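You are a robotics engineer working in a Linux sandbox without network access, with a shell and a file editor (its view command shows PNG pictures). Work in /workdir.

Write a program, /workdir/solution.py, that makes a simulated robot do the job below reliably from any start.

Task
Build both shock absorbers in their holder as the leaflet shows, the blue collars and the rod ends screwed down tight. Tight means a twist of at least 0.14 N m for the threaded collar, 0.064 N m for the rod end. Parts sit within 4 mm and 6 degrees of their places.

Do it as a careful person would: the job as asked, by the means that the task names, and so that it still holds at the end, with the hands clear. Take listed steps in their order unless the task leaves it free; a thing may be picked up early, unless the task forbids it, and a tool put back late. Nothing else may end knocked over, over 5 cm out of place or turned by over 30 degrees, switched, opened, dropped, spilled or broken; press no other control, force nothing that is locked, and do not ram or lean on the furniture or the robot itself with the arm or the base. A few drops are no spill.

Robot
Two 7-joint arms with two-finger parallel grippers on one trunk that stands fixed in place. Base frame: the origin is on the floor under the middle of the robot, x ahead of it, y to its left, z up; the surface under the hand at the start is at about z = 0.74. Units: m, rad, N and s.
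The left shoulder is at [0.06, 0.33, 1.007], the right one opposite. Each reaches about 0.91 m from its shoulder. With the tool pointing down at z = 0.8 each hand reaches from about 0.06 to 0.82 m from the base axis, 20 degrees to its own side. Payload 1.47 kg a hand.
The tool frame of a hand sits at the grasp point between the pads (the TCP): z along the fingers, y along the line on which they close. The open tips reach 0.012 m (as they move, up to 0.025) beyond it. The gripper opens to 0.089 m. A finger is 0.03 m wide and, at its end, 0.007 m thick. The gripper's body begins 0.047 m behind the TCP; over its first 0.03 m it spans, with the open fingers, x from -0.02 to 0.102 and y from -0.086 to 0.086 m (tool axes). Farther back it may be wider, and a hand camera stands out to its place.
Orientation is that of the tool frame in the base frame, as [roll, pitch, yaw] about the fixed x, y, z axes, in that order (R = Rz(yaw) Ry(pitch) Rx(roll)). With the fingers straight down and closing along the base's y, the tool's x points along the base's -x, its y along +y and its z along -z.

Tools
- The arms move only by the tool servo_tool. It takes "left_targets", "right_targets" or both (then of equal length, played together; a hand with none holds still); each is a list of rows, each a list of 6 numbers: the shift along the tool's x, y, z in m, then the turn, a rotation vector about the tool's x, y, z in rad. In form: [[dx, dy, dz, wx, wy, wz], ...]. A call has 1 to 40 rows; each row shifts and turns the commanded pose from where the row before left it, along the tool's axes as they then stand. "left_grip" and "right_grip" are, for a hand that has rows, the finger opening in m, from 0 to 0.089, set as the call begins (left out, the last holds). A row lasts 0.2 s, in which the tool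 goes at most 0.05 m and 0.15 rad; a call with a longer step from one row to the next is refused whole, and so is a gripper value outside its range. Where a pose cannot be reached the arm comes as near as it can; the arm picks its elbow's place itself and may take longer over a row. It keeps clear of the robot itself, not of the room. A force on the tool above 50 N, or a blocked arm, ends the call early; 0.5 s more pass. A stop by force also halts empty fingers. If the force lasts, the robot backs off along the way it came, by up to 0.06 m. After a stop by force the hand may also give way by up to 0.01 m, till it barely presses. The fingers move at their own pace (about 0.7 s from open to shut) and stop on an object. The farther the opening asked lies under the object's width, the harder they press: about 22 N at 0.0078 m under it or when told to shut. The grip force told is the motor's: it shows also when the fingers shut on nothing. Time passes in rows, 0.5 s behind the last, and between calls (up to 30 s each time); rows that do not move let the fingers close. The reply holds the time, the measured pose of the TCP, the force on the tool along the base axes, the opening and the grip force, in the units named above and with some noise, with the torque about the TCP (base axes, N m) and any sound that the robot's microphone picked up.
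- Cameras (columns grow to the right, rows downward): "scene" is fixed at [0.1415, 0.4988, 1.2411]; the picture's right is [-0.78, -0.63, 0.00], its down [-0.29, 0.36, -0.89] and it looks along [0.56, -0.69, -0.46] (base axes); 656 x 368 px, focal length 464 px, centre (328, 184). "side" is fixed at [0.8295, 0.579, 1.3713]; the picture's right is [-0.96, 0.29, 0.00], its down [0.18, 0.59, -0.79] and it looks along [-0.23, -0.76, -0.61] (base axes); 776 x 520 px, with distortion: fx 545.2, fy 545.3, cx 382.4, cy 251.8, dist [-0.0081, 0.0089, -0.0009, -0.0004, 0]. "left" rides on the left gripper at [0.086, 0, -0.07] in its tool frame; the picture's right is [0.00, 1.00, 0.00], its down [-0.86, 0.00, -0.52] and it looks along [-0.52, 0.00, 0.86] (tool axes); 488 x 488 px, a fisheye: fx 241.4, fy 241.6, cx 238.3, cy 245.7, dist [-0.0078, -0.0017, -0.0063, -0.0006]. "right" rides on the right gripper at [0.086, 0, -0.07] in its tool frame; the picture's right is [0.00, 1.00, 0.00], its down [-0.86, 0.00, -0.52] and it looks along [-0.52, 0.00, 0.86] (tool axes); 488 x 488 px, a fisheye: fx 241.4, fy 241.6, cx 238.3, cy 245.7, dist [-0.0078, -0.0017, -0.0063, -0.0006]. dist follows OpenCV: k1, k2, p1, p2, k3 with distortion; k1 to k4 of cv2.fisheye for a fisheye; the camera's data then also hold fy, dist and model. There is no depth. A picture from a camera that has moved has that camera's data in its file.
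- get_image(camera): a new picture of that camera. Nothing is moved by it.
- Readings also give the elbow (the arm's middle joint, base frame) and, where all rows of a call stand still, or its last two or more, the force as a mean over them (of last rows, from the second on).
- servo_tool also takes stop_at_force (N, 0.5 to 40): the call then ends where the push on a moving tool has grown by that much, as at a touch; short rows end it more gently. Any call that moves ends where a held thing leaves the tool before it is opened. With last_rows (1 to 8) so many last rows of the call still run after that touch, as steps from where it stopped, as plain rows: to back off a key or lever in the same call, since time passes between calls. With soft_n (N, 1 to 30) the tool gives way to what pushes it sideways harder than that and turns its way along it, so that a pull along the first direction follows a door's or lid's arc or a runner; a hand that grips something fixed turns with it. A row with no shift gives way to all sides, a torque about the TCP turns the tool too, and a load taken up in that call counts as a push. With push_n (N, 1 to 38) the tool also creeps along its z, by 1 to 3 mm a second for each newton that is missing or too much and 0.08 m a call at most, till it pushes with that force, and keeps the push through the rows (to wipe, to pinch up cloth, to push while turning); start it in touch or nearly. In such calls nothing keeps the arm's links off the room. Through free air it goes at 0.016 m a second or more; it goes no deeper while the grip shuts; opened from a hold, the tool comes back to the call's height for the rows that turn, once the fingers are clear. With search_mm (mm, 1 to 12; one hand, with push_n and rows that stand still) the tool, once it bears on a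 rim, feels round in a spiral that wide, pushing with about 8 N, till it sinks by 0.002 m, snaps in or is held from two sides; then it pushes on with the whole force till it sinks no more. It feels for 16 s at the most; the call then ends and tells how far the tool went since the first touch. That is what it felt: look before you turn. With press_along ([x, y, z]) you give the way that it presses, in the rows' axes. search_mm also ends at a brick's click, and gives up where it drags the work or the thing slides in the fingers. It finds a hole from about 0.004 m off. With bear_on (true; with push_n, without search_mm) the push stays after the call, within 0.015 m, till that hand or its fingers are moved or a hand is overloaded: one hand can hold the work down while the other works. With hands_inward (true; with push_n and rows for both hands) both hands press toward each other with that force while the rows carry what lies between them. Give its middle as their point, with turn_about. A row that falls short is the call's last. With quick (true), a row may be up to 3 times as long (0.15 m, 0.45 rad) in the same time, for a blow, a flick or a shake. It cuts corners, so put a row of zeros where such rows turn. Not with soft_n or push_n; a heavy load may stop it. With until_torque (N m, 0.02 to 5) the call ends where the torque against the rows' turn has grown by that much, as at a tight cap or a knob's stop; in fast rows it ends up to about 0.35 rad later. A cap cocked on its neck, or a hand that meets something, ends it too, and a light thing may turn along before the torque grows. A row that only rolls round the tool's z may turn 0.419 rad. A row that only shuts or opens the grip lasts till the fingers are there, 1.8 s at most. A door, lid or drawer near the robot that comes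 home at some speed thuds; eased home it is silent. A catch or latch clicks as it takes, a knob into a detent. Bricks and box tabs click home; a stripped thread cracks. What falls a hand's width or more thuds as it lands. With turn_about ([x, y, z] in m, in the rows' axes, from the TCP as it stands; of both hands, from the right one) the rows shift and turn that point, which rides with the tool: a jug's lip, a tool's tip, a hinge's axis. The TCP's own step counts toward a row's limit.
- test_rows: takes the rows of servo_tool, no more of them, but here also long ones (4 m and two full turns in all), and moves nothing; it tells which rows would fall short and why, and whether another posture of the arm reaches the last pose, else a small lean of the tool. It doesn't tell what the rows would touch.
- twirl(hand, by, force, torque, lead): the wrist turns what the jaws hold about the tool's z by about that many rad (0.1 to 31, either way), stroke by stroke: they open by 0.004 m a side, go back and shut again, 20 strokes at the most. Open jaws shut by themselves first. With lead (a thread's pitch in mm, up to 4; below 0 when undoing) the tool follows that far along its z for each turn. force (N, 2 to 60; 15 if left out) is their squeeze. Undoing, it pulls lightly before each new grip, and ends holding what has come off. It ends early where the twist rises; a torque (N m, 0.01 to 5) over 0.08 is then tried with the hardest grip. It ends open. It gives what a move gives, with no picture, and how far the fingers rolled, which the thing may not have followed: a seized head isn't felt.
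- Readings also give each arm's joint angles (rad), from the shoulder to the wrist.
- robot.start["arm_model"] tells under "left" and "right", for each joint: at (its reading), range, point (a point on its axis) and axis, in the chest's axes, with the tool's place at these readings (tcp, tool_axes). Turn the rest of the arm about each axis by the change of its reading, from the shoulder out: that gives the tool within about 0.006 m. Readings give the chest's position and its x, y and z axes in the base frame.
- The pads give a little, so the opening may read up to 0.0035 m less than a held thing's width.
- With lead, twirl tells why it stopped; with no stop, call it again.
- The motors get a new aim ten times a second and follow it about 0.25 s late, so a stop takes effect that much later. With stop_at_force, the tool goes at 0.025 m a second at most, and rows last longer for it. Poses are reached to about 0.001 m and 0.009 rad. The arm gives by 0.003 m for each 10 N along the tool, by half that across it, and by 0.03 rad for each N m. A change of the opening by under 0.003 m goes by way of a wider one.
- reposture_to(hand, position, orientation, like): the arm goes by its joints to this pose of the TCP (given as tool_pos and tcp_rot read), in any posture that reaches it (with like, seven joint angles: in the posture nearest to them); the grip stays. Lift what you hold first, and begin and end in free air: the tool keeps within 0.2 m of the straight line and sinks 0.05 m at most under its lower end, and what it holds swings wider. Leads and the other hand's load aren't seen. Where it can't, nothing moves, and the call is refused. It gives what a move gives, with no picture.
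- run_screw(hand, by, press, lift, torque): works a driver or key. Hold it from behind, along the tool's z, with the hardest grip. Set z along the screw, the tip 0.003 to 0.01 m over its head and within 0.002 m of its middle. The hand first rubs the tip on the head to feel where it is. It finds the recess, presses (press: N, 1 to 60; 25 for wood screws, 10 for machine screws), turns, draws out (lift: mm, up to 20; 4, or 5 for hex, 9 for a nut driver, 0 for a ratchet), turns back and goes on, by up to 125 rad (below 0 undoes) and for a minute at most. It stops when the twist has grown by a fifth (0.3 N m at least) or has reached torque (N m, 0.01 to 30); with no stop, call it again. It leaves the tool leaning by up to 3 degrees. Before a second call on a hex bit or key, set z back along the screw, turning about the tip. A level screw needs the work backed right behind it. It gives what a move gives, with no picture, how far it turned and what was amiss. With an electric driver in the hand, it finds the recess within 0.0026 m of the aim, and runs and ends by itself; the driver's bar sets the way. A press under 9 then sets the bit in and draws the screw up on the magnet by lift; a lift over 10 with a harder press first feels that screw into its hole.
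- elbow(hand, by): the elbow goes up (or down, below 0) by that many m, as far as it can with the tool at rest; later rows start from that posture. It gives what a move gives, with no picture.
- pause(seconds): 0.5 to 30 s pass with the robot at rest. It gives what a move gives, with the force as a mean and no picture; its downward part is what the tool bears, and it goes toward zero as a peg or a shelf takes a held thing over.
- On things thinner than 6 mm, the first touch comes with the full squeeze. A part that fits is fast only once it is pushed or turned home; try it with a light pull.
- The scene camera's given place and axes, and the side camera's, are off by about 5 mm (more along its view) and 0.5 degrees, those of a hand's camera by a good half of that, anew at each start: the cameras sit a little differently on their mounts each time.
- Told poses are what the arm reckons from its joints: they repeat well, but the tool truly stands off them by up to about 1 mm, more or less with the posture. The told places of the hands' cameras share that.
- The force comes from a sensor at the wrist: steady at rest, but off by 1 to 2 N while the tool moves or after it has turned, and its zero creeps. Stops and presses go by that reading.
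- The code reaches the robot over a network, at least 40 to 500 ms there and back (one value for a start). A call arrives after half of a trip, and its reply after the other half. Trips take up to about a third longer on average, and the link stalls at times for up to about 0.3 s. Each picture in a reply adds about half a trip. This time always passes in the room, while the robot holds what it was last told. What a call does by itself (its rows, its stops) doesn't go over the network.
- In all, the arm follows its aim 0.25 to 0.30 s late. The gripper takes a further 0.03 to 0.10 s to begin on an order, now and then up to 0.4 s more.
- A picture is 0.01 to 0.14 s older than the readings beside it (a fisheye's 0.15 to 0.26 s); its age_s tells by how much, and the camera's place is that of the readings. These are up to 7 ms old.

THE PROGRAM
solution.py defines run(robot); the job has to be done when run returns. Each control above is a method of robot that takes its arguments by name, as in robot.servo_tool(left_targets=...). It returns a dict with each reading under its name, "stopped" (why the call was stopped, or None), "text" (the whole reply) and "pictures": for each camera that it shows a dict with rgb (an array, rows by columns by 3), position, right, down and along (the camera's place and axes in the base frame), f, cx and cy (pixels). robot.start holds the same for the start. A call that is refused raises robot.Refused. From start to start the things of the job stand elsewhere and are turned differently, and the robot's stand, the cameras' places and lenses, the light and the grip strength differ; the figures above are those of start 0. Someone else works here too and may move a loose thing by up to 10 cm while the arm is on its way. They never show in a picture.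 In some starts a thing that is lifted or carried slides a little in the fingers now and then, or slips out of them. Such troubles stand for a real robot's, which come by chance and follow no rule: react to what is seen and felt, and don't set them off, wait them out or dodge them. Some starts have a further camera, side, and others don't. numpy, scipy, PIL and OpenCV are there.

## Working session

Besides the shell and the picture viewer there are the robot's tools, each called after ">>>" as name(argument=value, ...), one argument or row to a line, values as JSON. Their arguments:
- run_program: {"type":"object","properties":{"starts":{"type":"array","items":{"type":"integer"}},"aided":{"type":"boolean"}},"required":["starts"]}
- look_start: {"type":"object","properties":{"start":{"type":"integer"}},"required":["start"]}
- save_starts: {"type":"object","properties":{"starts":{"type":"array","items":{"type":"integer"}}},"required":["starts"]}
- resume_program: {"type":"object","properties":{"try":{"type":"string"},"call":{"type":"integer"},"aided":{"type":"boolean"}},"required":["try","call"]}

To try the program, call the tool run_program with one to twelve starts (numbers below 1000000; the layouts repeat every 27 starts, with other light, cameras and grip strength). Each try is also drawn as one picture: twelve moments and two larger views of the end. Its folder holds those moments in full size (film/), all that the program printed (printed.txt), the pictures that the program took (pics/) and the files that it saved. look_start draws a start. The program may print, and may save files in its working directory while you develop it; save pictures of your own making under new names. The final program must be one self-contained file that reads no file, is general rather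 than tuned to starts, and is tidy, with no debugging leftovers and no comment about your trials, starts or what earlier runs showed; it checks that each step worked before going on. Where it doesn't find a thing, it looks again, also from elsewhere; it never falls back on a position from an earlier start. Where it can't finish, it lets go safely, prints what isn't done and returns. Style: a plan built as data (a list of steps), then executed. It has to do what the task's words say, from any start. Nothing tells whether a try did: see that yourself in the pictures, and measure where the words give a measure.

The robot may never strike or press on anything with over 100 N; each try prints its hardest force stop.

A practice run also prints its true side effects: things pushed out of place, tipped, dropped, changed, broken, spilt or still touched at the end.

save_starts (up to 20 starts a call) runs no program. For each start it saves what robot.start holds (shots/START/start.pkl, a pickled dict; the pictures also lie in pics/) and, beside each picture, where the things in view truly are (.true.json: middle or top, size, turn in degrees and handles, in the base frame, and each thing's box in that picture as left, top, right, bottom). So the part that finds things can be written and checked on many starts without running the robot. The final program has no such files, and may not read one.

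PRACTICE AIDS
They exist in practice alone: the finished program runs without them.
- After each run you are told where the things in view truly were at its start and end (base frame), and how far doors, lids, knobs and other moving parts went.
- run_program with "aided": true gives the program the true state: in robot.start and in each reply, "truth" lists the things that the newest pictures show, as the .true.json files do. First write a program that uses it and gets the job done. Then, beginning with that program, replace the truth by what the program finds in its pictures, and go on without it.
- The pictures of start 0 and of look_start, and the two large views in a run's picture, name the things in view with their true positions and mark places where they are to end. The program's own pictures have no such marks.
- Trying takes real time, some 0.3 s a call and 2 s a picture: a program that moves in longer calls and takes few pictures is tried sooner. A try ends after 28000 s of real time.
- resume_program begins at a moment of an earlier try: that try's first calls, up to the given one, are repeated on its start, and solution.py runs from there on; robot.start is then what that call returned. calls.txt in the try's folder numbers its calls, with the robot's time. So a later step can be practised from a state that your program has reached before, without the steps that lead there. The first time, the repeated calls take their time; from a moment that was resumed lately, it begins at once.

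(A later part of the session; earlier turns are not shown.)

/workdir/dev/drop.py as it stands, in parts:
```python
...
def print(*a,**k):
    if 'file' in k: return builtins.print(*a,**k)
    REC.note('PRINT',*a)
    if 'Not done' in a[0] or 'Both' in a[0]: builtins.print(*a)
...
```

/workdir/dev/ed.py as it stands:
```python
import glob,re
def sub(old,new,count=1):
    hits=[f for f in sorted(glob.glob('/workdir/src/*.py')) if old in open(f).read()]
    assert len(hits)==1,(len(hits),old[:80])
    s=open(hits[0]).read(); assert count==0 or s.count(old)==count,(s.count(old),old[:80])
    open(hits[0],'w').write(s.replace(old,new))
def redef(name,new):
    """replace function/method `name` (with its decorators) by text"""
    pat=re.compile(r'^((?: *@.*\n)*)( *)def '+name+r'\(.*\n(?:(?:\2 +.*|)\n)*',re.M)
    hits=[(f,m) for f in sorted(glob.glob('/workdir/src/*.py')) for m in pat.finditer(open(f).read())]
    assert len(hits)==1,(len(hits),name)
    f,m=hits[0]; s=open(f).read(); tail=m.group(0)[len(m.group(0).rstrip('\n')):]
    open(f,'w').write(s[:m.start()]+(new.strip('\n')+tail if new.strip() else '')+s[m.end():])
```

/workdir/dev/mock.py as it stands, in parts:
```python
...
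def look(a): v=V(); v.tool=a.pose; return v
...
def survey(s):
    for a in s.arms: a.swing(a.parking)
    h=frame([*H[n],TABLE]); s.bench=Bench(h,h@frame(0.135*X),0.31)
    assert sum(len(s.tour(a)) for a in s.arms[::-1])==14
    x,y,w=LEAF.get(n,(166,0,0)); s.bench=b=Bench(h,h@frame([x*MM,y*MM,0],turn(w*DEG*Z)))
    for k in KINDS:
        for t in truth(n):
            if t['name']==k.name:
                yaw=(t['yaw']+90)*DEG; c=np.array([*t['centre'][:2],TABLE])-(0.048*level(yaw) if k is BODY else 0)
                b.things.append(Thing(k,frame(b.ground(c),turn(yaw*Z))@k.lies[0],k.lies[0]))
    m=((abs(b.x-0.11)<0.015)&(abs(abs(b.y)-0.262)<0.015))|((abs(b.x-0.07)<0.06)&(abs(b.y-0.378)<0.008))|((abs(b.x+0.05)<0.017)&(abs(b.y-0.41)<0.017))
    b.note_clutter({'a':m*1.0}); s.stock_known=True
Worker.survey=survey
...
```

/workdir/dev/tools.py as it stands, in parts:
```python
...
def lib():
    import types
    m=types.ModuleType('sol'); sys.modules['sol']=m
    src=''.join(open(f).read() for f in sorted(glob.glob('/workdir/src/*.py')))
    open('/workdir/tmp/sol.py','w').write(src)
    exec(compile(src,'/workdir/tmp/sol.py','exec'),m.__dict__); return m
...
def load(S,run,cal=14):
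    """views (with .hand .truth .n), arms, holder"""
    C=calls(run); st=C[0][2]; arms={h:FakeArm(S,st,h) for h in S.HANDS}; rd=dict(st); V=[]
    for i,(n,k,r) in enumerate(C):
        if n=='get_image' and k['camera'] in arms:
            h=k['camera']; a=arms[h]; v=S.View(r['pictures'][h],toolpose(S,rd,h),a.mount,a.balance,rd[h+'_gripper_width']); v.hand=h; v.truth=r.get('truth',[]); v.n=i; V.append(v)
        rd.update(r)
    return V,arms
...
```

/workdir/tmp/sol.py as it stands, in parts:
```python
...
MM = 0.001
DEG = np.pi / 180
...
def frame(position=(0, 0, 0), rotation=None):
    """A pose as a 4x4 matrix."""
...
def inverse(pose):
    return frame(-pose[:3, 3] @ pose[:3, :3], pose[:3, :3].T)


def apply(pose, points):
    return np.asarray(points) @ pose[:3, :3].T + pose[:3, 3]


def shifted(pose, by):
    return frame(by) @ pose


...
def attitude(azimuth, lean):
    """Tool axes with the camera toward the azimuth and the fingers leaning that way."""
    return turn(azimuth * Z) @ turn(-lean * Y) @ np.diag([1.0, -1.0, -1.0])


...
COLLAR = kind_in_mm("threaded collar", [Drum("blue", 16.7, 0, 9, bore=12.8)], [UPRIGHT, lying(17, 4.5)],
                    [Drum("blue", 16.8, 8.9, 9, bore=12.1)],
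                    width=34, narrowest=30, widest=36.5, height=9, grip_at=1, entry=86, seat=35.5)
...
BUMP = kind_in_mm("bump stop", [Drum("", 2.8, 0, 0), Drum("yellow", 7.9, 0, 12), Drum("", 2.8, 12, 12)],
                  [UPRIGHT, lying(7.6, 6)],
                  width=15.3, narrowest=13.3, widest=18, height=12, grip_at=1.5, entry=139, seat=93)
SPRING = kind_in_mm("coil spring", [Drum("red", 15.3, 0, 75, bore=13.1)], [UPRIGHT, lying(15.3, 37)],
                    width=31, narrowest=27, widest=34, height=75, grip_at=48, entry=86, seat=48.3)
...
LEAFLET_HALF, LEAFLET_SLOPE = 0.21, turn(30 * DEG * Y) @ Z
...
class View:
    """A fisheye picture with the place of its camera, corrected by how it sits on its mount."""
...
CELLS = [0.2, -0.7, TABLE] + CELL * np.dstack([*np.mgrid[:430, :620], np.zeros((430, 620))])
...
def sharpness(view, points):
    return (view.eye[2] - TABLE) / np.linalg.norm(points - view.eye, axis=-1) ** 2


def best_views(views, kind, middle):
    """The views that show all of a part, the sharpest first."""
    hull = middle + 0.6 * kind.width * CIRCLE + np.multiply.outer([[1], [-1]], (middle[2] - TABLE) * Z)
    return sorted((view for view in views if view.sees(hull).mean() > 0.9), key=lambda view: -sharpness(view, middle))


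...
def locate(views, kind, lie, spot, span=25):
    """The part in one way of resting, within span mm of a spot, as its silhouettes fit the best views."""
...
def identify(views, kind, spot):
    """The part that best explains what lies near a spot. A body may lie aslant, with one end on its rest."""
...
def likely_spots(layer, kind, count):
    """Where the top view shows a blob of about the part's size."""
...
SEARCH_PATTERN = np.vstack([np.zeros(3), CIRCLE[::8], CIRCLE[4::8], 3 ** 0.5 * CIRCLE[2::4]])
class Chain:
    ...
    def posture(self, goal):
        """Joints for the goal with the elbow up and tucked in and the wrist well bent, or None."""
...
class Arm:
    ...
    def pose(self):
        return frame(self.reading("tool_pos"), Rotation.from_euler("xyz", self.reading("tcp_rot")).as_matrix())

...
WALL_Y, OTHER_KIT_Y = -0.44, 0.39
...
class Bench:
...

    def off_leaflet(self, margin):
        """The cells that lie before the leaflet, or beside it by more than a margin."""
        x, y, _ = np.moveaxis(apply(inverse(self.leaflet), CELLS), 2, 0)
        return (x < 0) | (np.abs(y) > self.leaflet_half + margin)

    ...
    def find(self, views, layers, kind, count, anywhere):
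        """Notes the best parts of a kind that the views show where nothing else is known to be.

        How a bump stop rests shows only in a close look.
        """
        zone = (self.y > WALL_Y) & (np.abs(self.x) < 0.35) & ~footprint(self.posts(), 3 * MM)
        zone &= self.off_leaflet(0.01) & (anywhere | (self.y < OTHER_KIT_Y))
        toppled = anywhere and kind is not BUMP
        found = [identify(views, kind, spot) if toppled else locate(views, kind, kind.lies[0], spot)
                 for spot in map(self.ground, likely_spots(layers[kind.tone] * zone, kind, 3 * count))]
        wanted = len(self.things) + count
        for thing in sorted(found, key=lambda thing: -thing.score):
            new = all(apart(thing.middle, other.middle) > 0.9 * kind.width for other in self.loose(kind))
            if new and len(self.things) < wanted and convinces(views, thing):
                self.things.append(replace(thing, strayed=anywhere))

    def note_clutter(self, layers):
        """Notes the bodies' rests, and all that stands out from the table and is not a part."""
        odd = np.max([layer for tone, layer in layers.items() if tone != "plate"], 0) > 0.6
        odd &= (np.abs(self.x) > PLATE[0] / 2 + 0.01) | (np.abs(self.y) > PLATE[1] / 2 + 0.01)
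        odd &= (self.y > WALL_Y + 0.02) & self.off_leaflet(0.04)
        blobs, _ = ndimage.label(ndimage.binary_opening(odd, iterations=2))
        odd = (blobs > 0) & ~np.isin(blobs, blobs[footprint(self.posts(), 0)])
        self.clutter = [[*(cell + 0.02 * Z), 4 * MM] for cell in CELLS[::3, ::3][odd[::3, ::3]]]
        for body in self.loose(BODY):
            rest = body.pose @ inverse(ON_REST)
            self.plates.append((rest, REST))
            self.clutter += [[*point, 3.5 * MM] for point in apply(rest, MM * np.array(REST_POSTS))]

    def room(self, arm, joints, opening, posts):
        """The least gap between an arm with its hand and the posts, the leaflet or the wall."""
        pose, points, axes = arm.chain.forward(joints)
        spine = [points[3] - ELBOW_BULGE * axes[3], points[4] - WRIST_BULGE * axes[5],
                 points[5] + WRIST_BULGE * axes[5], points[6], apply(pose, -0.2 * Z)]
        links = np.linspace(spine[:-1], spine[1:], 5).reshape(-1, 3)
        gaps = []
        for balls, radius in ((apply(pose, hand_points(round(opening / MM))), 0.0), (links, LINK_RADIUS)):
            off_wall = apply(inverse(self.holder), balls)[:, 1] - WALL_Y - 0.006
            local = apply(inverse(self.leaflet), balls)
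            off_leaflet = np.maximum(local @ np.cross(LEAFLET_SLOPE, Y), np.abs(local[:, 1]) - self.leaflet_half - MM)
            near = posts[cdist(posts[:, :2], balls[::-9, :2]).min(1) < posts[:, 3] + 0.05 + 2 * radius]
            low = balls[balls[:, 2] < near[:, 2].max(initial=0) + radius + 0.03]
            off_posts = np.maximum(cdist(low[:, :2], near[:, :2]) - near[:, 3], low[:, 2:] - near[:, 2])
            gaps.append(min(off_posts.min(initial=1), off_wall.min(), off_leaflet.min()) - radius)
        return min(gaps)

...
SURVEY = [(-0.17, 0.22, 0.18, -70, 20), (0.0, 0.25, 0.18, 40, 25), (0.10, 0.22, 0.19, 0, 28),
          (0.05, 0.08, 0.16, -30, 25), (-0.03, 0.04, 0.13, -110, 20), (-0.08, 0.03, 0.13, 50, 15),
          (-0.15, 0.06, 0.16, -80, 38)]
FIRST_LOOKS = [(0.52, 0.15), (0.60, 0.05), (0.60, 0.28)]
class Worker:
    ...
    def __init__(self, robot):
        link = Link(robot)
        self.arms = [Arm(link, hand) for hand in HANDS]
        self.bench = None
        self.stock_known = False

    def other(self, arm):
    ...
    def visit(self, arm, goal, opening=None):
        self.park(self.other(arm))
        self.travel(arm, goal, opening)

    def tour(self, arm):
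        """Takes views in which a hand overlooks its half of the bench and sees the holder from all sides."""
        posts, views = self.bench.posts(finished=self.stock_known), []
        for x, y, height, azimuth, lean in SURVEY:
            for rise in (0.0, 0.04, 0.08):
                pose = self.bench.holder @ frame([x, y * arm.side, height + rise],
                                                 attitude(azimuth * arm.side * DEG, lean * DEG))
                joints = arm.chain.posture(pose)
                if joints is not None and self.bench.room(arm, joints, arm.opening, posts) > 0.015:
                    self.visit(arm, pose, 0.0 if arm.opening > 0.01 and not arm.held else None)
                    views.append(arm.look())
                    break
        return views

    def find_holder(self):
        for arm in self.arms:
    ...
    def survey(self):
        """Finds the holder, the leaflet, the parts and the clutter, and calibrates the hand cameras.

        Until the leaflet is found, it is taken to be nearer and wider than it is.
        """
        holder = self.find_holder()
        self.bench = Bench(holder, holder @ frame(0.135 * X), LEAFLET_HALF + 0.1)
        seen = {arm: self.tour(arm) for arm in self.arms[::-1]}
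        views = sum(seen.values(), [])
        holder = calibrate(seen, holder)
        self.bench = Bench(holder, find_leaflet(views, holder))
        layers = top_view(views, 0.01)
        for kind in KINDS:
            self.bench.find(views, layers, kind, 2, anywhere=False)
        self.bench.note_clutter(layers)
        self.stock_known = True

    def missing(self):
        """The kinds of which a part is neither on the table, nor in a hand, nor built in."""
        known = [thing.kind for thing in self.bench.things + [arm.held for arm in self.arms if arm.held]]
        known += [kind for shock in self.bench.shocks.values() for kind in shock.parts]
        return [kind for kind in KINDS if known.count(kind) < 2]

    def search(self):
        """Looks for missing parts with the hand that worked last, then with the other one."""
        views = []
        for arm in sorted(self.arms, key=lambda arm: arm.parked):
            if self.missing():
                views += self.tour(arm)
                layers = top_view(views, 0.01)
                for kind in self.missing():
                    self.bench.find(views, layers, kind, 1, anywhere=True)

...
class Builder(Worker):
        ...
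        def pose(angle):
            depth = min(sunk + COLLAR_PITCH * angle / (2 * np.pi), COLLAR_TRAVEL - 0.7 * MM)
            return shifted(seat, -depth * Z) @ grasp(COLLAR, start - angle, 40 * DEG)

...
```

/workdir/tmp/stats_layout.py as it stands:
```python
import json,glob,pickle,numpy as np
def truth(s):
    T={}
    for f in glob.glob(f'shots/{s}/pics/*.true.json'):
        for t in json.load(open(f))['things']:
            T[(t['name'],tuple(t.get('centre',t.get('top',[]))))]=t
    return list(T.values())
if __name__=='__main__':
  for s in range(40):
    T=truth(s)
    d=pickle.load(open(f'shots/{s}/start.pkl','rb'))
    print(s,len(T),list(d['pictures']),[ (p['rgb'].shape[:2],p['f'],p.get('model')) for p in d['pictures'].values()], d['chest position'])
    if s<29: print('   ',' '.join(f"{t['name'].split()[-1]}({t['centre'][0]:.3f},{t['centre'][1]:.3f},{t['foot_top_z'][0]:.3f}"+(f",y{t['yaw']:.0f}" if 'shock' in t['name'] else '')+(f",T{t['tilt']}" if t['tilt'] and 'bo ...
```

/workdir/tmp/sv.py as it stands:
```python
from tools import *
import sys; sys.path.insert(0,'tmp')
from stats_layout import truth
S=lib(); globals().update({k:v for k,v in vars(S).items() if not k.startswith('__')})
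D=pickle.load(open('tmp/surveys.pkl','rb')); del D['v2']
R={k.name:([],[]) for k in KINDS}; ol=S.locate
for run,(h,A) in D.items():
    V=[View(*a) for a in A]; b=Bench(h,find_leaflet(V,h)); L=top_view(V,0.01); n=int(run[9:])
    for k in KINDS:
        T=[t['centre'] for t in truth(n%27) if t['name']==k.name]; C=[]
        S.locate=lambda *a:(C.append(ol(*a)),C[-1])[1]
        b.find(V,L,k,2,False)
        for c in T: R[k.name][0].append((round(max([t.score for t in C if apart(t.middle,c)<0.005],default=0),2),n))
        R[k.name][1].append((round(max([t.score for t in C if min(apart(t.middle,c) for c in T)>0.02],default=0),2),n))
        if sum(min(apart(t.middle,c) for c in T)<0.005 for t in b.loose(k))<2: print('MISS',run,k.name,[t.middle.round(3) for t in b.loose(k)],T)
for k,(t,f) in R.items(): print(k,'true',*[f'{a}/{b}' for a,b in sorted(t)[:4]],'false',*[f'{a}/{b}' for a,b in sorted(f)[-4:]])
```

View /workdir/tmp/a.png

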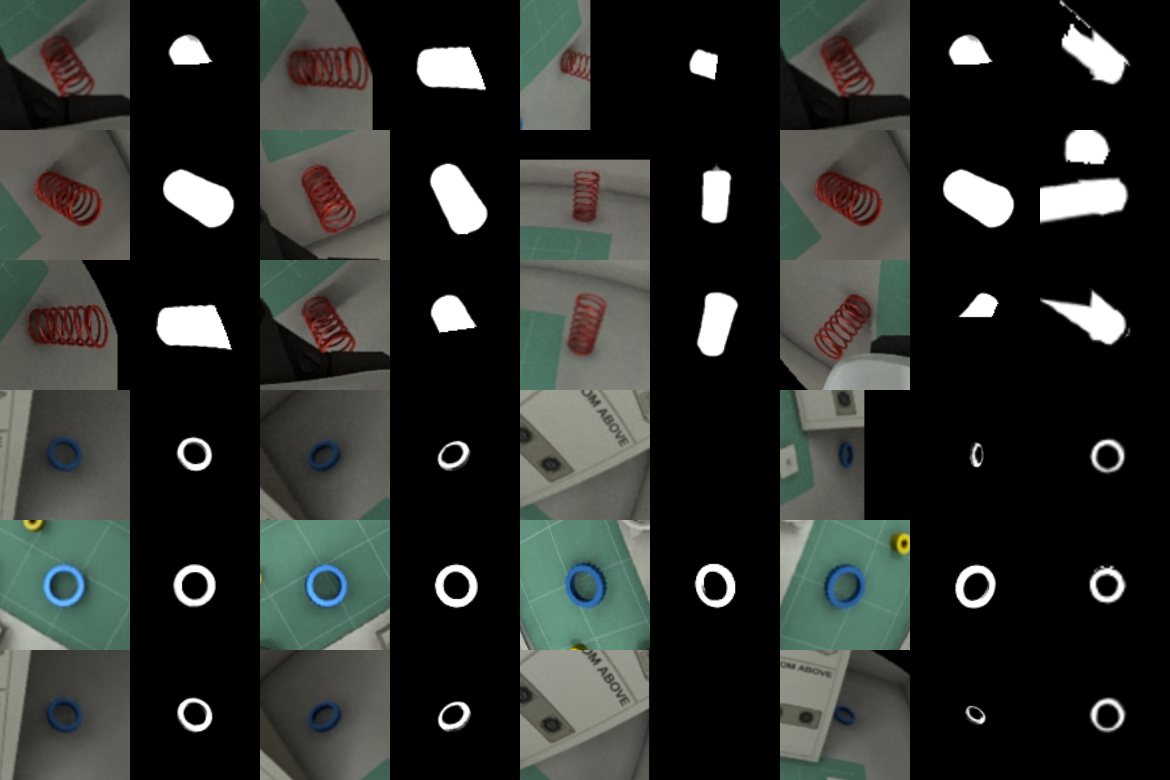

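```bash
cd /workdir && cat > tmp/cov.py <<'EOF'
from tools import *
S=lib(); globals().update({k:v for k,v in vars(S).items() if not k.startswith('__')})
D=pickle.load(open('tmp/surveys.pkl','rb')); h,A=D['029_start46']; v0=View(*A[0]); lens=inverse(v0.tool)@v0.told
import copy
def mk(x,y,hh,az,lean,side):
    v=copy.copy(v0); v.pose=h@frame([x,y*side,hh],attitude(az*side*DEG,lean*DEG))@lens; v.eye=v.pose[:3,3]; return v
def cov(SV):
    V=[mk(*s,side) for s in SV for side in (1,-1)]
    for x in np.arange(0.2,-0.33,-0.04):
        print(f'{x:5.2f}',*[''.join(str(min(9,sum(sharpness(v,p)>1.6 for v in best_views(V,k,p)))) for y in np.arange(0,0.45,0.03) for p in [apply(h,[x,y,k.height/2])]) for k in (SPRING,COLLAR)])
cov(SURVEY)
for e in sys.argv[1:]: print(e); cov(SURVEY+[eval(e)])
EOF
./py tmp/cov.py "(-0.2,0.14,0.2,90,15)"
```

```text
 0.20 7765443333322222 8987555433332222
 0.16 9977444333332222 9999866643332222
 0.12 9988765334333322 9999998544433222
 0.08 9999997633444322 9999999653444222
 0.04 9999985632233332 9999998863433322
-0.00 9988874222222222 9999886652223332
-0.04 9877653322222111 9987776542222221
-0.08 8677653322222111 8888656443322221
-0.12 6566643323311111 8777765434321111
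-0.16 6556654211211111 6577755523211111
-0.20 6655444311001111 6766655432211111
-0.24 6644444321001111 7776654431111110
-0.28 4433332222000100 6777544331000000
-0.32 4434332221000000 6676433211100000
(-0.2,0.14,0.2,90,15)
 0.20 7765443333322222 8987555433332222
 0.16 9977444333332222 9999866643332222
 0.12 9989876434333322 9999998544433222
 0.08 9999998744444322 9999999764554222
 0.04 9999996743333332 9999999974544422
-0.00 9999985333332222 9999997763334432
-0.04 9988764433333111 9998887653333331
-0.08 9788764433333111 9999767554433331
-0.12 6577754434422111 9888876545432222
-0.16 6556765322322211 6578866634322222
-0.20 6655455422112111 6766766543322221
-0.24 6644455432112211 7776765542222221
-0.28 4444443333111100 7788655442111111
-0.32 6545443332111000 8887544322211110
```

```bash
cd /workdir && cat > tmp/e.py <<'EOF'
from ed import *
sub("(-0.15, 0.06, 0.16, -80, 38)]","(-0.15, 0.06, 0.16, -80, 38), (-0.19, 0.15, 0.19, 100, 20)]")
sub("        self.stock_known = False\n","        self.rounds = 0\n")
sub("        self.stock_known = True\n","")
redef('tour','''
    def tour(self, arm):
        """Takes views in which a hand overlooks its half of the bench and the holder; in each round from elsewhere."""
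        posts, views = self.bench.posts(finished=self.rounds > 0), []
        origin = shifted(self.bench.holder, 0.025 * SEARCH_PATTERN[self.rounds % 7])
        for x, y, height, azimuth, lean in SURVEY:
            for rise in (0.0, 0.04, 0.08):
                pose = origin @ frame([x, y * arm.side, height + rise], attitude(azimuth * arm.side * DEG, lean * DEG))
                joints = arm.chain.posture(pose)
                if joints is not None and self.bench.room(arm, joints, arm.opening, posts) > 0.015:
                    self.visit(arm, pose, 0.0 if arm.opening > 0.01 and not arm.held else None)
                    views.append(arm.look())
                    break
        return views
''')
sub('''        views = []
        for arm in sorted(self.arms, key=lambda arm: arm.parked):
            if self.missing():
''','''        views = []
        for arm in sorted(self.arms, key=lambda arm: arm.parked):
            if self.missing():
                self.rounds += 1
''')
redef('off_leaflet','''
    def off_leaflet(self, points, margin=0.0):
        """How far points lie before the leaflet, or beside it by more than a margin."""
        local = apply(inverse(self.leaflet), points)
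        return np.maximum(local @ np.cross(LEAFLET_SLOPE, Y), np.abs(local[..., 1]) - self.leaflet_half - margin)
''')
sub("self.off_leaflet(0.04)","(self.off_leaflet(CELLS, 0.04) > 0)")
sub('''            local = apply(inverse(self.leaflet), balls)
            off_leaflet = np.maximum(local @ np.cross(LEAFLET_SLOPE, Y), np.abs(local[:, 1]) - self.leaflet_half - MM)
''','')
sub("off_wall.min(), off_leaflet.min())","off_wall.min(), self.off_leaflet(balls, MM).min())")
sub('''        zone &= self.off_leaflet(0.01) & (anywhere | (self.y < OTHER_KIT_Y))
        toppled = anywhere and kind is not BUMP
        found = [identify(views, kind, spot) if toppled else locate(views, kind, kind.lies[0], spot)
                 for spot in map(self.ground, likely_spots(layers[kind.tone] * zone, kind, 3 * count))]
        wanted = len(self.things) + count
''','''        zone &= (self.off_leaflet(CELLS, 0.01) > 0) & (anywhere | (self.y < OTHER_KIT_Y))
        found, wanted, toppled = [], len(self.things) + count, anywhere and kind is not BUMP
        for spot in map(self.ground, likely_spots(layers[kind.tone] * zone, kind, 3 * count)):
            clear = [view for view in views if self.off_leaflet(np.linspace(spot, view.eye)).min() > 0]
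            found.append(identify(clear, kind, spot) if toppled else locate(clear, kind, kind.lies[0], spot))
''')
EOF
./py tmp/e.py; sed -i 's/==14$/==16/; s/; s.stock_known=True//' dev/mock.py; grep -n "stock_known" src/*.py dev/*.py | head; (./py tmp/sv.py > tmp/sv.txt 2>&1 &); ./py dev/mock.py 0 1 2 3 4 5 6 7 8 9 10 11 12| cut -c1-300; ./py tmp/cov.py | tail -7; sleep 150; sed 's/\(\.[0-9][0-9]\)[0-9]*/\1/g' tmp/sv.txt
```

```text
0 ok 4; 1 ok 1; 2 ok 1; 3 ok 1; 4 ok 1; 5 ok 3; 6 ok 2; 7 ok 3; 8 ok 1; 9 ok 1; 10 ok 2; 11 ok 3; 12 ok 2; 
-0.08 8688764433333221 8899767554433332
-0.12 6566754434422221 8777876545432222
-0.16 6556655322322221 6577766634322222
-0.20 6655445422112221 6766666543322222
-0.24 6644555432112211 7776765542222221
-0.28 4544443333111200 7988655442111111
-0.32 4545443332111100 8887544322211111
MISS 027_start35 coil spring [array([ 0.44, -0.02,  0.77]), array([ 0.51, -0.49,  0.77])] [[0.44, -0.02, 0.77], [0.52, -0.50, 0.77]]
MISS 026_start19 coil spring [array([ 0.72 , -0.14,  0.77]), array([ 0.45, -0.30,  0.77])] [[0.72, -0.14, 0.77], [0.45, -0.31, 0.77]]
MISS 029_start46 coil spring [array([ 0.71, -0.14,  0.77])] [[0.72, -0.14, 0.77], [0.45, -0.31, 0.77]]
shock body true 0.70/49 0.73/29 0.73/50 0.74/14 false 0.37/49 0.38/14 0.40/54 0.41/46
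coil spring true 0/19 0/35 0/46 0.61/17 false 0.18/54 0.20/17 0.20/47 0.33/50
threaded collar true 0.54/5 0.58/45 0.62/14 0.62/32 false 0.34/14 0.34/22 0.34/46 0.34/54
preload spacer true 0.44/45 0.62/45 0.67/10 0.68/9 false 0.34/45 0.34/5 0.34/21 0.34/35
bump stop true 0.62/46 0.68/30 0.68/12 0.69/17 false 0/49 0/50 0/51 0/54
spring cup true 0.70/30 0.72/31 0.73/3 0.73/31 false 0.5/29 0.50/33 0.51/3 0.54/30
rod end true 0.67/38 0.68/33 0.68/38 0.68/38 false 0.52/49 0.55/14 0.56/32 0.57/5
```

```bash
cd /workdir && ./mk dev/full.py dev/drop.py && cat src/*.py > keep/v031.py
```

```text
(no output)
```

>>> run_program(
  starts=[82,83,84,88,90,95,96,121,125,129,133,107],
  aided=true,
)

```text
start 82: the program ran to its end; ended at 1742 s after 674 calls; force stops 0; side effects: none; picture: runs/031_start82/film.png
truly, at the start (base frame, m): shock body middle [0.621, 0.073, 0.762], turned -91.0 degrees; preload spacer middle [0.71, -0.023, 0.744], turned 129.0 degrees; bump stop middle [0.606, 0.13, 0.746], turned 43.0 degrees; coil spring middle [0.567, 0.185, 0.777], turned 68.0 degrees; spring cup middle [0.658, 0.17, 0.746], turned -169.0 degrees; shock body middle [0.674, -0.187, 0.762], turned -90.0 degrees; preload spacer middle [0.644, -0.279, 0.744], turned 32.0 degrees; bump stop middle [0.557, -0.324, 0.746], turned 161.0 degrees; coil spring middle [0.62, -0.34, 0.777], turned 168.0 degrees; spring cup middle [0.501, -0.056, 0.746], turned -41.0 degrees; threaded collar middle [0.431, -0.017, 0.744], turned -178.0 degrees; rod end middle [0.759, 0.158, 0.756], turned -66.0 degrees; threaded collar middle [0.577, -0.068, 0.744], turned -114.0 degrees; rod end middle [0.716, -0.129, 0.756], turned 146.0 degrees; shock rest middle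 [0.66, -0.187, 0.752], turned -90.0 degrees; shock rest middle [0.607, 0.073, 0.752], turned -91.0 degrees
truly, at the end (base frame, m): shock body middle [0.63, -0.018, 0.812], turned 88.0 degrees; preload spacer middle [0.63, -0.018, 0.784], turned -17.0 degrees; bump stop middle [0.63, -0.019, 0.839], turned -90.0 degrees; coil spring middle [0.63, -0.019, 0.826], turned 109.0 degrees; spring cup middle [0.63, -0.018, 0.865], turned 17.0 degrees; shock body middle [0.63, -0.102, 0.812], turned 88.0 degrees; preload spacer middle [0.63, -0.102, 0.784], turned 168.0 degrees; bump stop middle [0.629, -0.102, 0.839], turned -18.0 degrees; coil spring middle [0.629, -0.101, 0.826], turned -11.0 degrees; spring cup middle [0.629, -0.102, 0.865], turned 97.0 degrees; threaded collar middle [0.63, -0.018, 0.776], turned 95.0 degrees; rod end middle [0.63, -0.018, 0.888], turned -110.0 degrees; threaded collar middle [0.63, -0.102, 0.776], turned -101.0 degrees; rod end middle [0.63, -0.102, 0.888], turned -53.0 degrees; speed controller middle [0.58, 0.35, 0.75], turned -90.0 degrees; battery brace middle [0.7, 0.325, 0.746], turned 0.0 degrees
Both shock absorbers are built.

start 83: the program ran to its end; ended at 1736 s after 676 calls; force stops 0; side effects: none; picture: runs/031_start83/film.png
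truly, at the start (base frame, m): shock body middle [0.525, 0.011, 0.762], turned -117.0 degrees; preload spacer middle [0.73, -0.213, 0.744], turned 6.0 degrees; bump stop middle [0.538, -0.097, 0.746], turned -63.0 degrees; coil spring middle [0.728, 0.089, 0.777], turned 150.0 degrees; spring cup middle [0.582, 0.107, 0.746], turned -145.0 degrees; shock body middle [0.584, -0.28, 0.762], turned -83.0 degrees; preload spacer middle [0.642, -0.468, 0.744], turned 84.0 degrees; bump stop middle [0.805, -0.372, 0.746], turned 100.0 degrees; coil spring middle [0.528, -0.361, 0.777], turned 17.0 degrees; spring cup middle [0.699, -0.281, 0.746], turned -152.0 degrees; threaded collar middle [0.532, -0.148, 0.744], turned 39.0 degrees; rod end middle [0.529, 0.138, 0.756], turned -99.0 degrees; threaded collar middle [0.647, -0.393, 0.744], turned 49.0 degrees; rod end middle [0.592, -0.424, 0.756], turned 167.0 degrees; shock rest middle [0.512, 0.017, 0.752], turned -117.0 degrees; shock rest middle [0.57, -0.282, 0.752], turned -83.0 degrees
truly, at the end (base frame, m): shock body middle [0.63, -0.068, 0.812], turned 87.0 degrees; preload spacer middle [0.63, -0.068, 0.784], turned -96.0 degrees; bump stop middle [0.63, -0.068, 0.839], turned 117.0 degrees; coil spring middle [0.63, -0.069, 0.826], turned 35.0 degrees; spring cup middle [0.63, -0.068, 0.865], turned -139.0 degrees; shock body middle [0.63, -0.152, 0.812], turned 86.0 degrees; preload spacer middle [0.63, -0.152, 0.784], turned -131.0 degrees; bump stop middle [0.63, -0.152, 0.839], turned -15.0 degrees; coil spring middle [0.631, -0.153, 0.826], turned -9.0 degrees; spring cup middle [0.63, -0.152, 0.865], turned 81.0 degrees; threaded collar middle [0.63, -0.068, 0.776], turned 80.0 degrees; rod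 end middle [0.63, -0.068, 0.888], turned 129.0 degrees; threaded collar middle [0.63, -0.152, 0.776], turned -133.0 degrees; rod end middle [0.63, -0.152, 0.888], turned -55.0 degrees; post collar middle [0.525, 0.355, 0.744], turned -90.0 degrees; narrow foam wheel middle [0.565, 0.405, 0.765], turned 0.0 degrees
Both shock absorbers are built.

start 84: the program ran to its end; ended at 1839 s after 748 calls; force stops 1, the hardest at 50 N; side effects: none; picture: runs/031_start84/film.png
truly, at the start (base frame, m): shock body middle [0.68, 0.053, 0.762], turned -112.0 degrees; preload spacer middle [0.576, -0.02, 0.744], turned 81.0 degrees; bump stop middle [0.503, -0.006, 0.746], turned -172.0 degrees; coil spring middle [0.576, 0.199, 0.777], turned 45.0 degrees; spring cup middle [0.75, -0.189, 0.746], turned 168.0 degrees; shock body middle [0.52, -0.193, 0.762], turned -115.0 degrees; preload spacer middle [0.533, -0.276, 0.744], turned 152.0 degrees; bump stop middle [0.693, -0.139, 0.746], turned -92.0 degrees; coil spring middle [0.742, -0.242, 0.777], turned -169.0 degrees; spring cup middle [0.678, -0.26, 0.746], turned 133.0 degrees; threaded collar middle [0.728, -0.026, 0.744], turned 75.0 degrees; rod end middle [0.67, 0.236, 0.756], turned 168.0 degrees; threaded collar middle [0.563, -0.089, 0.744], turned -140.0 degrees; rod end middle [0.466, -0.026, 0.756], turned -65.0 degrees; shock rest middle [0.508, -0.187, 0.752], turned -115.0 degrees; peg block middle [0.74, -0.322, 0.746], turned -90.0 degrees
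truly, at the end (base frame, m): shock body middle [0.63, -0.018, 0.812], turned 88.0 degrees; preload spacer middle [0.63, -0.018, 0.784], turned 1.0 degrees; bump stop middle [0.629, -0.018, 0.839], turned 71.0 degrees; coil spring middle [0.631, -0.018, 0.826], turned 78.0 degrees; spring cup middle [0.63, -0.101, 0.865], turned -11.0 degrees; shock body middle [0.63, -0.102, 0.812], turned 88.0 degrees; preload spacer middle [0.63, -0.102, 0.784], turned -27.0 degrees; bump stop middle [0.63, -0.102, 0.839], turned 141.0 degrees; coil spring middle [0.63, -0.101, 0.826], turned -178.0 degrees; spring cup middle [0.63, -0.018, 0.865], turned 18.0 degrees; threaded collar middle [0.63, -0.018, 0.776], turned -66.0 degrees; rod end middle [0.63, -0.018, 0.888], turned -106.0 degrees; threaded collar middle [0.63, -0.102, 0.776], turned -130.0 degrees; rod end middle [0.63, -0.102, 0.888], turned -65.0 degrees; post collar middle [0.525, 0.405, 0.744], turned -90.0 degrees; narrow foam wheel middle [0.565, 0.455, 0.765], turned 0.0 degrees
Both shock absorbers are built.

start 88: the program ran to its end; ended at 1930 s after 784 calls; force stops 1, the hardest at 50 N; side effects: none; picture: runs/031_start88/film.png
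truly, at the start (base frame, m): shock body middle [0.683, 0.006, 0.762], turned -106.0 degrees; preload spacer middle [0.532, -0.199, 0.744], turned -126.0 degrees; bump stop middle [0.802, 0.178, 0.746], turned 154.0 degrees; coil spring middle [0.478, -0.123, 0.777], turned -53.0 degrees; spring cup middle [0.705, -0.167, 0.746], turned -99.0 degrees; shock body middle [0.567, -0.333, 0.762], turned -86.0 degrees; preload spacer middle [0.725, -0.072, 0.744], turned 38.0 degrees; bump stop middle [0.682, -0.348, 0.746], turned -137.0 degrees; coil spring middle [0.542, -0.089, 0.777], turned -135.0 degrees; spring cup middle [0.683, -0.231, 0.746], turned -161.0 degrees; threaded collar middle [0.54, 0.152, 0.744], turned 115.0 degrees; rod end middle [0.542, 0.071, 0.756], turned -40.0 degrees; threaded collar middle [0.751, -0.492, 0.744], turned -143.0 degrees; rod end middle [0.758, -0.125, 0.756], turned 153.0 degrees; shock rest middle [0.553, -0.334, 0.752], turned -86.0 degrees; shock rest middle [0.669, 0.01, 0.752], turned -106.0 degrees
truly, at the end (base frame, m): shock body middle [0.63, -0.118, 0.812], turned 87.0 degrees; preload spacer middle [0.63, -0.203, 0.784], turned -125.0 degrees; bump stop middle [0.63, -0.119, 0.839], turned 24.0 degrees; coil spring middle [0.63, -0.202, 0.826], turned -162.0 degrees; spring cup middle [0.63, -0.202, 0.865], turned -104.0 degrees; shock body middle [0.63, -0.202, 0.812], turned 87.0 degrees; preload spacer middle [0.63, -0.118, 0.784], turned 47.0 degrees; bump stop middle [0.63, -0.202, 0.839], turned -137.0 degrees; coil spring middle [0.63, -0.118, 0.826], turned 120.0 degrees; spring cup middle [0.63, -0.118, 0.865], turned 22.0 degrees; threaded collar middle [0.63, -0.118, 0.776], turned 152.0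 degrees; rod end middle [0.63, -0.118, 0.888], turned 128.0 degrees; threaded collar middle [0.63, -0.202, 0.776], turned 36.0 degrees; rod end middle [0.63, -0.202, 0.888], turned 113.0 degrees; narrow foam wheel middle [0.565, 0.355, 0.765], turned 0.0 degrees; post collar middle [0.525, 0.305, 0.744], turned -90.0 degrees
Both shock absorbers are built.

start 90: the program ran to its end; ended at 1716 s after 670 calls; force stops 0; side effects: none; picture: runs/031_start90/film.png
truly, at the start (base frame, m): shock body middle [0.629, 0.086, 0.762], turned -86.0 degrees; preload spacer middle [0.711, 0.01, 0.744], turned 122.0 degrees; bump stop middle [0.824, 0.237, 0.746], turned -49.0 degrees; coil spring middle [0.506, 0.174, 0.777], turned -90.0 degrees; spring cup middle [0.47, -0.014, 0.746], turned -23.0 degrees; shock body middle [0.624, -0.195, 0.762], turned -90.0 degrees; preload spacer middle [0.598, -0.376, 0.744], turned -55.0 degrees; bump stop middle [0.547, -0.145, 0.746], turned 44.0 degrees; coil spring middle [0.737, -0.053, 0.777], turned 49.0 degrees; spring cup middle [0.486, -0.142, 0.746], turned -35.0 degrees; threaded collar middle [0.535, -0.079, 0.744], turned 102.0 degrees; rod end middle [0.61, 0.222, 0.756], turned -86.0 degrees; threaded collar middle [0.567, -0.016, 0.744], turned -172.0 degrees; rod end middle [0.494, -0.25, 0.756], turned -155.0 degrees; shock rest middle [0.615, 0.085, 0.752], turned -86.0 degrees; shock rest middle [0.61, -0.195, 0.752], turned -90.0 degrees
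truly, at the end (base frame, m): shock body middle [0.63, -0.018, 0.812], turned 87.0 degrees; preload spacer middle [0.631, -0.018, 0.784], turned 117.0 degrees; bump stop middle [0.63, -0.018, 0.839], turned -92.0 degrees; coil spring middle [0.631, -0.017, 0.826], turned -16.0 degrees; spring cup middle [0.63, -0.018, 0.865], turned 179.0 degrees; shock body middle [0.63, -0.102, 0.812], turned 86.0 degrees; preload spacer middle [0.63, -0.102, 0.784], turned 123.0 degrees; bump stop middle [0.63, -0.102, 0.839], turned -131.0 degrees; coil spring middle [0.63, -0.102, 0.826], turned -121.0 degrees; spring cup middle [0.63, -0.102, 0.865], turned -1.0 degrees; threaded collar middle [0.63, -0.102, 0.776], turned 87.0 degrees; rod end middle [0.63, -0.018, 0.888], turned 87.0 degrees; threaded collar middle [0.63, -0.018, 0.776], turned -105.0 degrees; rod end middle [0.63, -0.102, 0.888], turned -39.0 degrees; post collar middle [0.525, 0.405, 0.744], turned -90.0 degrees; narrow foam wheel middle [0.565, 0.455, 0.765], turned 0.0 degrees
Both shock absorbers are built.

start 95: the program ran to its end; ended at 1027 s after 466 calls; force stops 0; side effects: none; picture: runs/031_start95/film.png
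truly, at the start (base frame, m): shock body middle [0.637, 0.076, 0.762], turned -81.0 degrees; preload spacer middle [0.729, -0.077, 0.744], turned -67.0 degrees; bump stop middle [0.84, 0.269, 0.746], turned -138.0 degrees; coil spring middle [0.635, 0.172, 0.777], turned -61.0 degrees; spring cup middle [0.565, -0.076, 0.746], turned -178.0 degrees; shock body middle [0.637, -0.235, 0.762], turned -77.0 degrees; preload spacer middle [0.535, -0.325, 0.744], turned 6.0 degrees; bump stop middle [0.557, -0.155, 0.746], turned -108.0 degrees; coil spring middle [0.7, 0.016, 0.777], turned -90.0 degrees; spring cup middle [0.661, -0.39, 0.746], turned -35.0 degrees; threaded collar middle [0.563, 0.154, 0.744], turned 52.0 degrees; rod end middle [0.701, 0.156, 0.756], turned 76.0 degrees; threaded collar middle [0.436, -0.304, 0.744], turned 113.0 degrees; rod end middle [0.62, -0.166, 0.756], turned -80.0 degrees; shock rest middle [0.623, 0.074, 0.752], turned -81.0 degrees; shock rest middle [0.623, -0.238, 0.752], turned -77.0 degrees
truly, at the end (base frame, m): shock body middle [0.63, -0.018, 0.812], turned 85.0 degrees; preload spacer middle [0.63, -0.018, 0.784], turned -179.0 degrees; bump stop middle [0.838, 0.266, 0.748], turned -166.0 degrees; coil spring middle [0.635, 0.172, 0.777], turned -61.0 degrees; spring cup middle [0.565, -0.076, 0.746], turned -178.0 degrees; shock body middle [0.63, -0.102, 0.812], turned 86.0 degrees; preload spacer middle [0.631, -0.102, 0.784], turned -177.0 degrees; bump stop middle [0.557, -0.155, 0.746], turned -108.0 degrees; coil spring middle [0.449, -0.061, 0.777], turned -165.0 degrees; spring cup middle [0.661, -0.39, 0.746], turned -35.0 degrees; threaded collar middle [0.63, -0.018, 0.776], turned -98.0 degrees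; rod end middle [0.489, 0.201, 0.756], turned -75.0 degrees; threaded collar middle [0.63, -0.102, 0.776], turned -41.0 degrees; rod end middle [0.47, -0.161, 0.756], turned 117.0 degrees; post collar middle [0.525, 0.405, 0.744], turned -90.0 degrees; speed controller middle [0.58, 0.35, 0.75], turned -90.0 degrees
Not done: fit the left bump stop, and the 10 steps after it.

start 96: the simulator could not run this start; take another

start 121: the program ran to its end; ended at 1647 s after 616 calls; force stops 1, the hardest at 50 N; side effects: none; picture: runs/031_start121/film.png
truly, at the start (base frame, m): shock body middle [0.531, 0.044, 0.762], turned -70.0 degrees; preload spacer middle [0.724, 0.138, 0.744], turned 102.0 degrees; bump stop middle [0.828, 0.301, 0.746], turned 163.0 degrees; coil spring middle [0.668, 0.193, 0.777], turned 112.0 degrees; spring cup middle [0.612, 0.212, 0.746], turned -168.0 degrees; shock body middle [0.601, -0.196, 0.762], turned -104.0 degrees; preload spacer middle [0.731, -0.042, 0.744], turned -95.0 degrees; bump stop middle [0.607, -0.336, 0.746], turned 9.0 degrees; coil spring middle [0.569, -0.382, 0.777], turned 51.0 degrees; spring cup middle [0.451, -0.21, 0.746], turned -96.0 degrees; threaded collar middle [0.868, 0.245, 0.744], turned 162.0 degrees; rod end middle [0.519, 0.181, 0.756], turned -97.0 degrees; threaded collar middle [0.687, 0.058, 0.744], turned -75.0 degrees; rod end middle [0.697, -0.212, 0.756], turned 8.0 degrees; shock rest middle [0.587, -0.193, 0.752], turned -104.0 degrees; peg block middle [0.74, -0.322, 0.746], turned -90.0 degrees
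truly, at the end (base frame, m): shock body middle [0.63, -0.018, 0.812], turned 88.0 degrees; preload spacer middle [0.63, -0.019, 0.784], turned 179.0 degrees; bump stop middle [0.629, -0.018, 0.839], turned 121.0 degrees; coil spring middle [0.63, -0.018, 0.826], turned -126.0 degrees; spring cup middle [0.63, -0.018, 0.865], turned -127.0 degrees; shock body middle [0.63, -0.102, 0.812], turned 86.0 degrees; preload spacer middle [0.63, -0.101, 0.784], turned -117.0 degrees; bump stop middle [0.63, -0.102, 0.839], turned -171.0 degrees; coil spring middle [0.63, -0.101, 0.826], turned -119.0 degrees; spring cup middle [0.63, -0.101, 0.865], turned -70.0 degrees; threaded collar middle [0.63, -0.018, 0.776], turned 115.0 degrees; rod end middle [0.63, -0.018, 0.888], turned 72.0 degrees; threaded collar middle [0.63, -0.102, 0.776], turned 41.0 degrees; rod end middle [0.63, -0.102, 0.888], turned 127.0 degrees; post collar middle [0.525, 0.405, 0.744], turned -90.0 degrees; narrow foam wheel middle [0.565, 0.455, 0.765], turned 0.0 degrees
Both shock absorbers are built.

start 125: the program ran to its end; ended at 1806 s after 720 calls; force stops 0; side effects: none; picture: runs/031_start125/film.png
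truly, at the start (base frame, m): shock body middle [0.56, 0.092, 0.762], turned -88.0 degrees; preload spacer middle [0.827, 0.281, 0.744], turned 42.0 degrees; bump stop middle [0.679, 0.072, 0.746], turned -27.0 degrees; coil spring middle [0.717, 0.281, 0.777], turned 78.0 degrees; spring cup middle [0.568, 0.003, 0.746], turned 145.0 degrees; shock body middle [0.627, -0.187, 0.762], turned -90.0 degrees; preload spacer middle [0.442, -0.218, 0.744], turned -35.0 degrees; bump stop middle [0.537, -0.14, 0.746], turned 89.0 degrees; coil spring middle [0.681, 0.118, 0.777], turned -15.0 degrees; spring cup middle [0.614, -0.267, 0.746], turned 177.0 degrees; threaded collar middle [0.681, 0.205, 0.744], turned 126.0 degrees; rod end middle [0.446, 0.072, 0.756], turned 148.0 degrees; threaded collar middle [0.719, -0.103, 0.744], turned 101.0 degrees; rod end middle [0.495, -0.12, 0.756], turned 121.0 degrees; speed controller middle [0.58, 0.35, 0.75], turned -90.0 degrees; battery brace middle [0.7, 0.325, 0.746], turned 0.0 degrees
truly, at the end (base frame, m): shock body middle [0.63, -0.018, 0.812], turned 87.0 degrees; preload spacer middle [0.63, -0.018, 0.784], turned 13.0 degrees; bump stop middle [0.63, -0.018, 0.839], turned 63.0 degrees; coil spring middle [0.631, -0.018, 0.826], turned 60.0 degrees; spring cup middle [0.63, -0.018, 0.865], turned 132.0 degrees; shock body middle [0.63, -0.102, 0.812], turned 88.0 degrees; preload spacer middle [0.63, -0.102, 0.784], turned 109.0 degrees; bump stop middle [0.63, -0.102, 0.839], turned 60.0 degrees; coil spring middle [0.63, -0.102, 0.826], turned 41.0 degrees; spring cup middle [0.63, -0.102, 0.865], turned -179.0 degrees; threaded collar middle [0.63, -0.018, 0.776], turned 19.0 degrees; rod end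 middle [0.63, -0.018, 0.888], turned 130.0 degrees; threaded collar middle [0.63, -0.102, 0.776], turned 79.0 degrees; rod end middle [0.63, -0.102, 0.888], turned 122.0 degrees; post collar middle [0.525, 0.405, 0.744], turned -90.0 degrees; narrow foam wheel middle [0.565, 0.455, 0.765], turned 0.0 degrees
Both shock absorbers are built.

start 129: the simulator could not run this start; take another

start 133: the program ran to its end; ended at 1803 s after 695 calls; force stops 0; side effects: none; picture: runs/031_start133/film.png
truly, at the start (base frame, m): shock body middle [0.663, 0.122, 0.762], turned -75.0 degrees; preload spacer middle [0.654, 0.226, 0.744], turned -82.0 degrees; bump stop middle [0.697, 0.282, 0.746], turned -164.0 degrees; coil spring middle [0.676, -0.13, 0.777], turned 131.0 degrees; spring cup middle [0.477, 0.193, 0.746], turned -2.0 degrees; shock body middle [0.526, -0.177, 0.762], turned -94.0 degrees; preload spacer middle [0.563, -0.369, 0.744], turned 60.0 degrees; bump stop middle [0.793, -0.359, 0.746], turned 131.0 degrees; coil spring middle [0.549, 0.017, 0.777], turned -142.0 degrees; spring cup middle [0.51, -0.28, 0.746], turned 110.0 degrees; threaded collar middle [0.499, -0.076, 0.744], turned 147.0 degrees; rod end middle [0.564, 0.126, 0.756], turned -177.0 degrees; threaded collar middle [0.662, -0.22, 0.744], turned -95.0 degrees; rod end middle [0.686, -0.273, 0.756], turned -167.0 degrees; shock rest middle [0.65, 0.119, 0.752], turned -75.0 degrees; speed controller middle [0.58, 0.35, 0.75], turned -90.0 degrees
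truly, at the end (base frame, m): shock body middle [0.63, -0.018, 0.812], turned 87.0 degrees; preload spacer middle [0.63, -0.018, 0.784], turned -115.0 degrees; bump stop middle [0.63, -0.018, 0.839], turned -166.0 degrees; coil spring middle [0.63, -0.102, 0.826], turned -25.0 degrees; spring cup middle [0.63, -0.018, 0.865], turned -176.0 degrees; shock body middle [0.63, -0.102, 0.812], turned 86.0 degrees; preload spacer middle [0.63, -0.102, 0.784], turned -113.0 degrees; bump stop middle [0.63, -0.102, 0.839], turned 136.0 degrees; coil spring middle [0.63, -0.017, 0.826], turned -10.0 degrees; spring cup middle [0.63, -0.102, 0.865], turned -42.0 degrees; threaded collar middle [0.63, -0.018, 0.776], turned 38.0 degrees; rod end middle [0.63, -0.018, 0.888], turned 69.0 degrees; threaded collar middle [0.63, -0.102, 0.776], turned -125.0 degrees; rod end middle [0.63, -0.102, 0.888], turned -39.0 degrees; post collar middle [0.525, 0.405, 0.744], turned -90.0 degrees; narrow foam wheel middle [0.565, 0.455, 0.765], turned 0.0 degrees
Both shock absorbers are built.

start 107: the program ran to its end; ended at 1994 s after 766 calls; force stops 0; side effects: none; picture: runs/031_start107/film.png
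truly, at the start (base frame, m): shock body middle [0.607, 0.118, 0.762], turned -75.0 degrees; preload spacer middle [0.625, 0.252, 0.744], turned -25.0 degrees; bump stop middle [0.514, 0.004, 0.746], turned -82.0 degrees; coil spring middle [0.764, 0.117, 0.777], turned 82.0 degrees; spring cup middle [0.514, -0.05, 0.746], turned 146.0 degrees; shock body middle [0.627, -0.227, 0.762], turned -115.0 degrees; preload spacer middle [0.519, -0.378, 0.744], turned 72.0 degrees; bump stop middle [0.761, -0.209, 0.746], turned 174.0 degrees; coil spring middle [0.718, 0.034, 0.777], turned 29.0 degrees; spring cup middle [0.676, -0.334, 0.746], turned -89.0 degrees; threaded collar middle [0.685, 0.244, 0.744], turned 12.0 degrees; rod end middle [0.735, -0.14, 0.756], turned 139.0 degrees; threaded collar middle [0.495, -0.294, 0.744], turned -153.0 degrees; rod end middle [0.686, -0.401, 0.756], turned 61.0 degrees; shock rest middle [0.593, 0.114, 0.752], turned -75.0 degrees; shock rest middle [0.615, -0.222, 0.752], turned -115.0 degrees
truly, at the end (base frame, m): shock body middle [0.63, -0.018, 0.812], turned 85.0 degrees; preload spacer middle [0.63, -0.018, 0.784], turned -6.0 degrees; bump stop middle [0.63, -0.018, 0.839], turned -65.0 degrees; coil spring middle [0.629, -0.019, 0.826], turned -39.0 degrees; spring cup middle [0.63, -0.018, 0.865], turned -26.0 degrees; shock body middle [0.63, -0.102, 0.812], turned 87.0 degrees; preload spacer middle [0.63, -0.102, 0.784], turned -65.0 degrees; bump stop middle [0.63, -0.102, 0.839], turned 66.0 degrees; coil spring middle [0.631, -0.102, 0.826], turned -135.0 degrees; spring cup middle [0.63, -0.102, 0.865], turned -90.0 degrees; threaded collar middle [0.63, -0.018, 0.776], turned -133.0 degrees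; rod end middle [0.63, -0.018, 0.888], turned -43.0 degrees; threaded collar middle [0.63, -0.102, 0.776], turned 53.0 degrees; rod end middle [0.63, -0.102, 0.888], turned -55.0 degrees; post collar middle [0.525, 0.405, 0.744], turned -90.0 degrees; narrow foam wheel middle [0.565, 0.455, 0.765], turned 0.0 degrees
Both shock absorbers are built.
```

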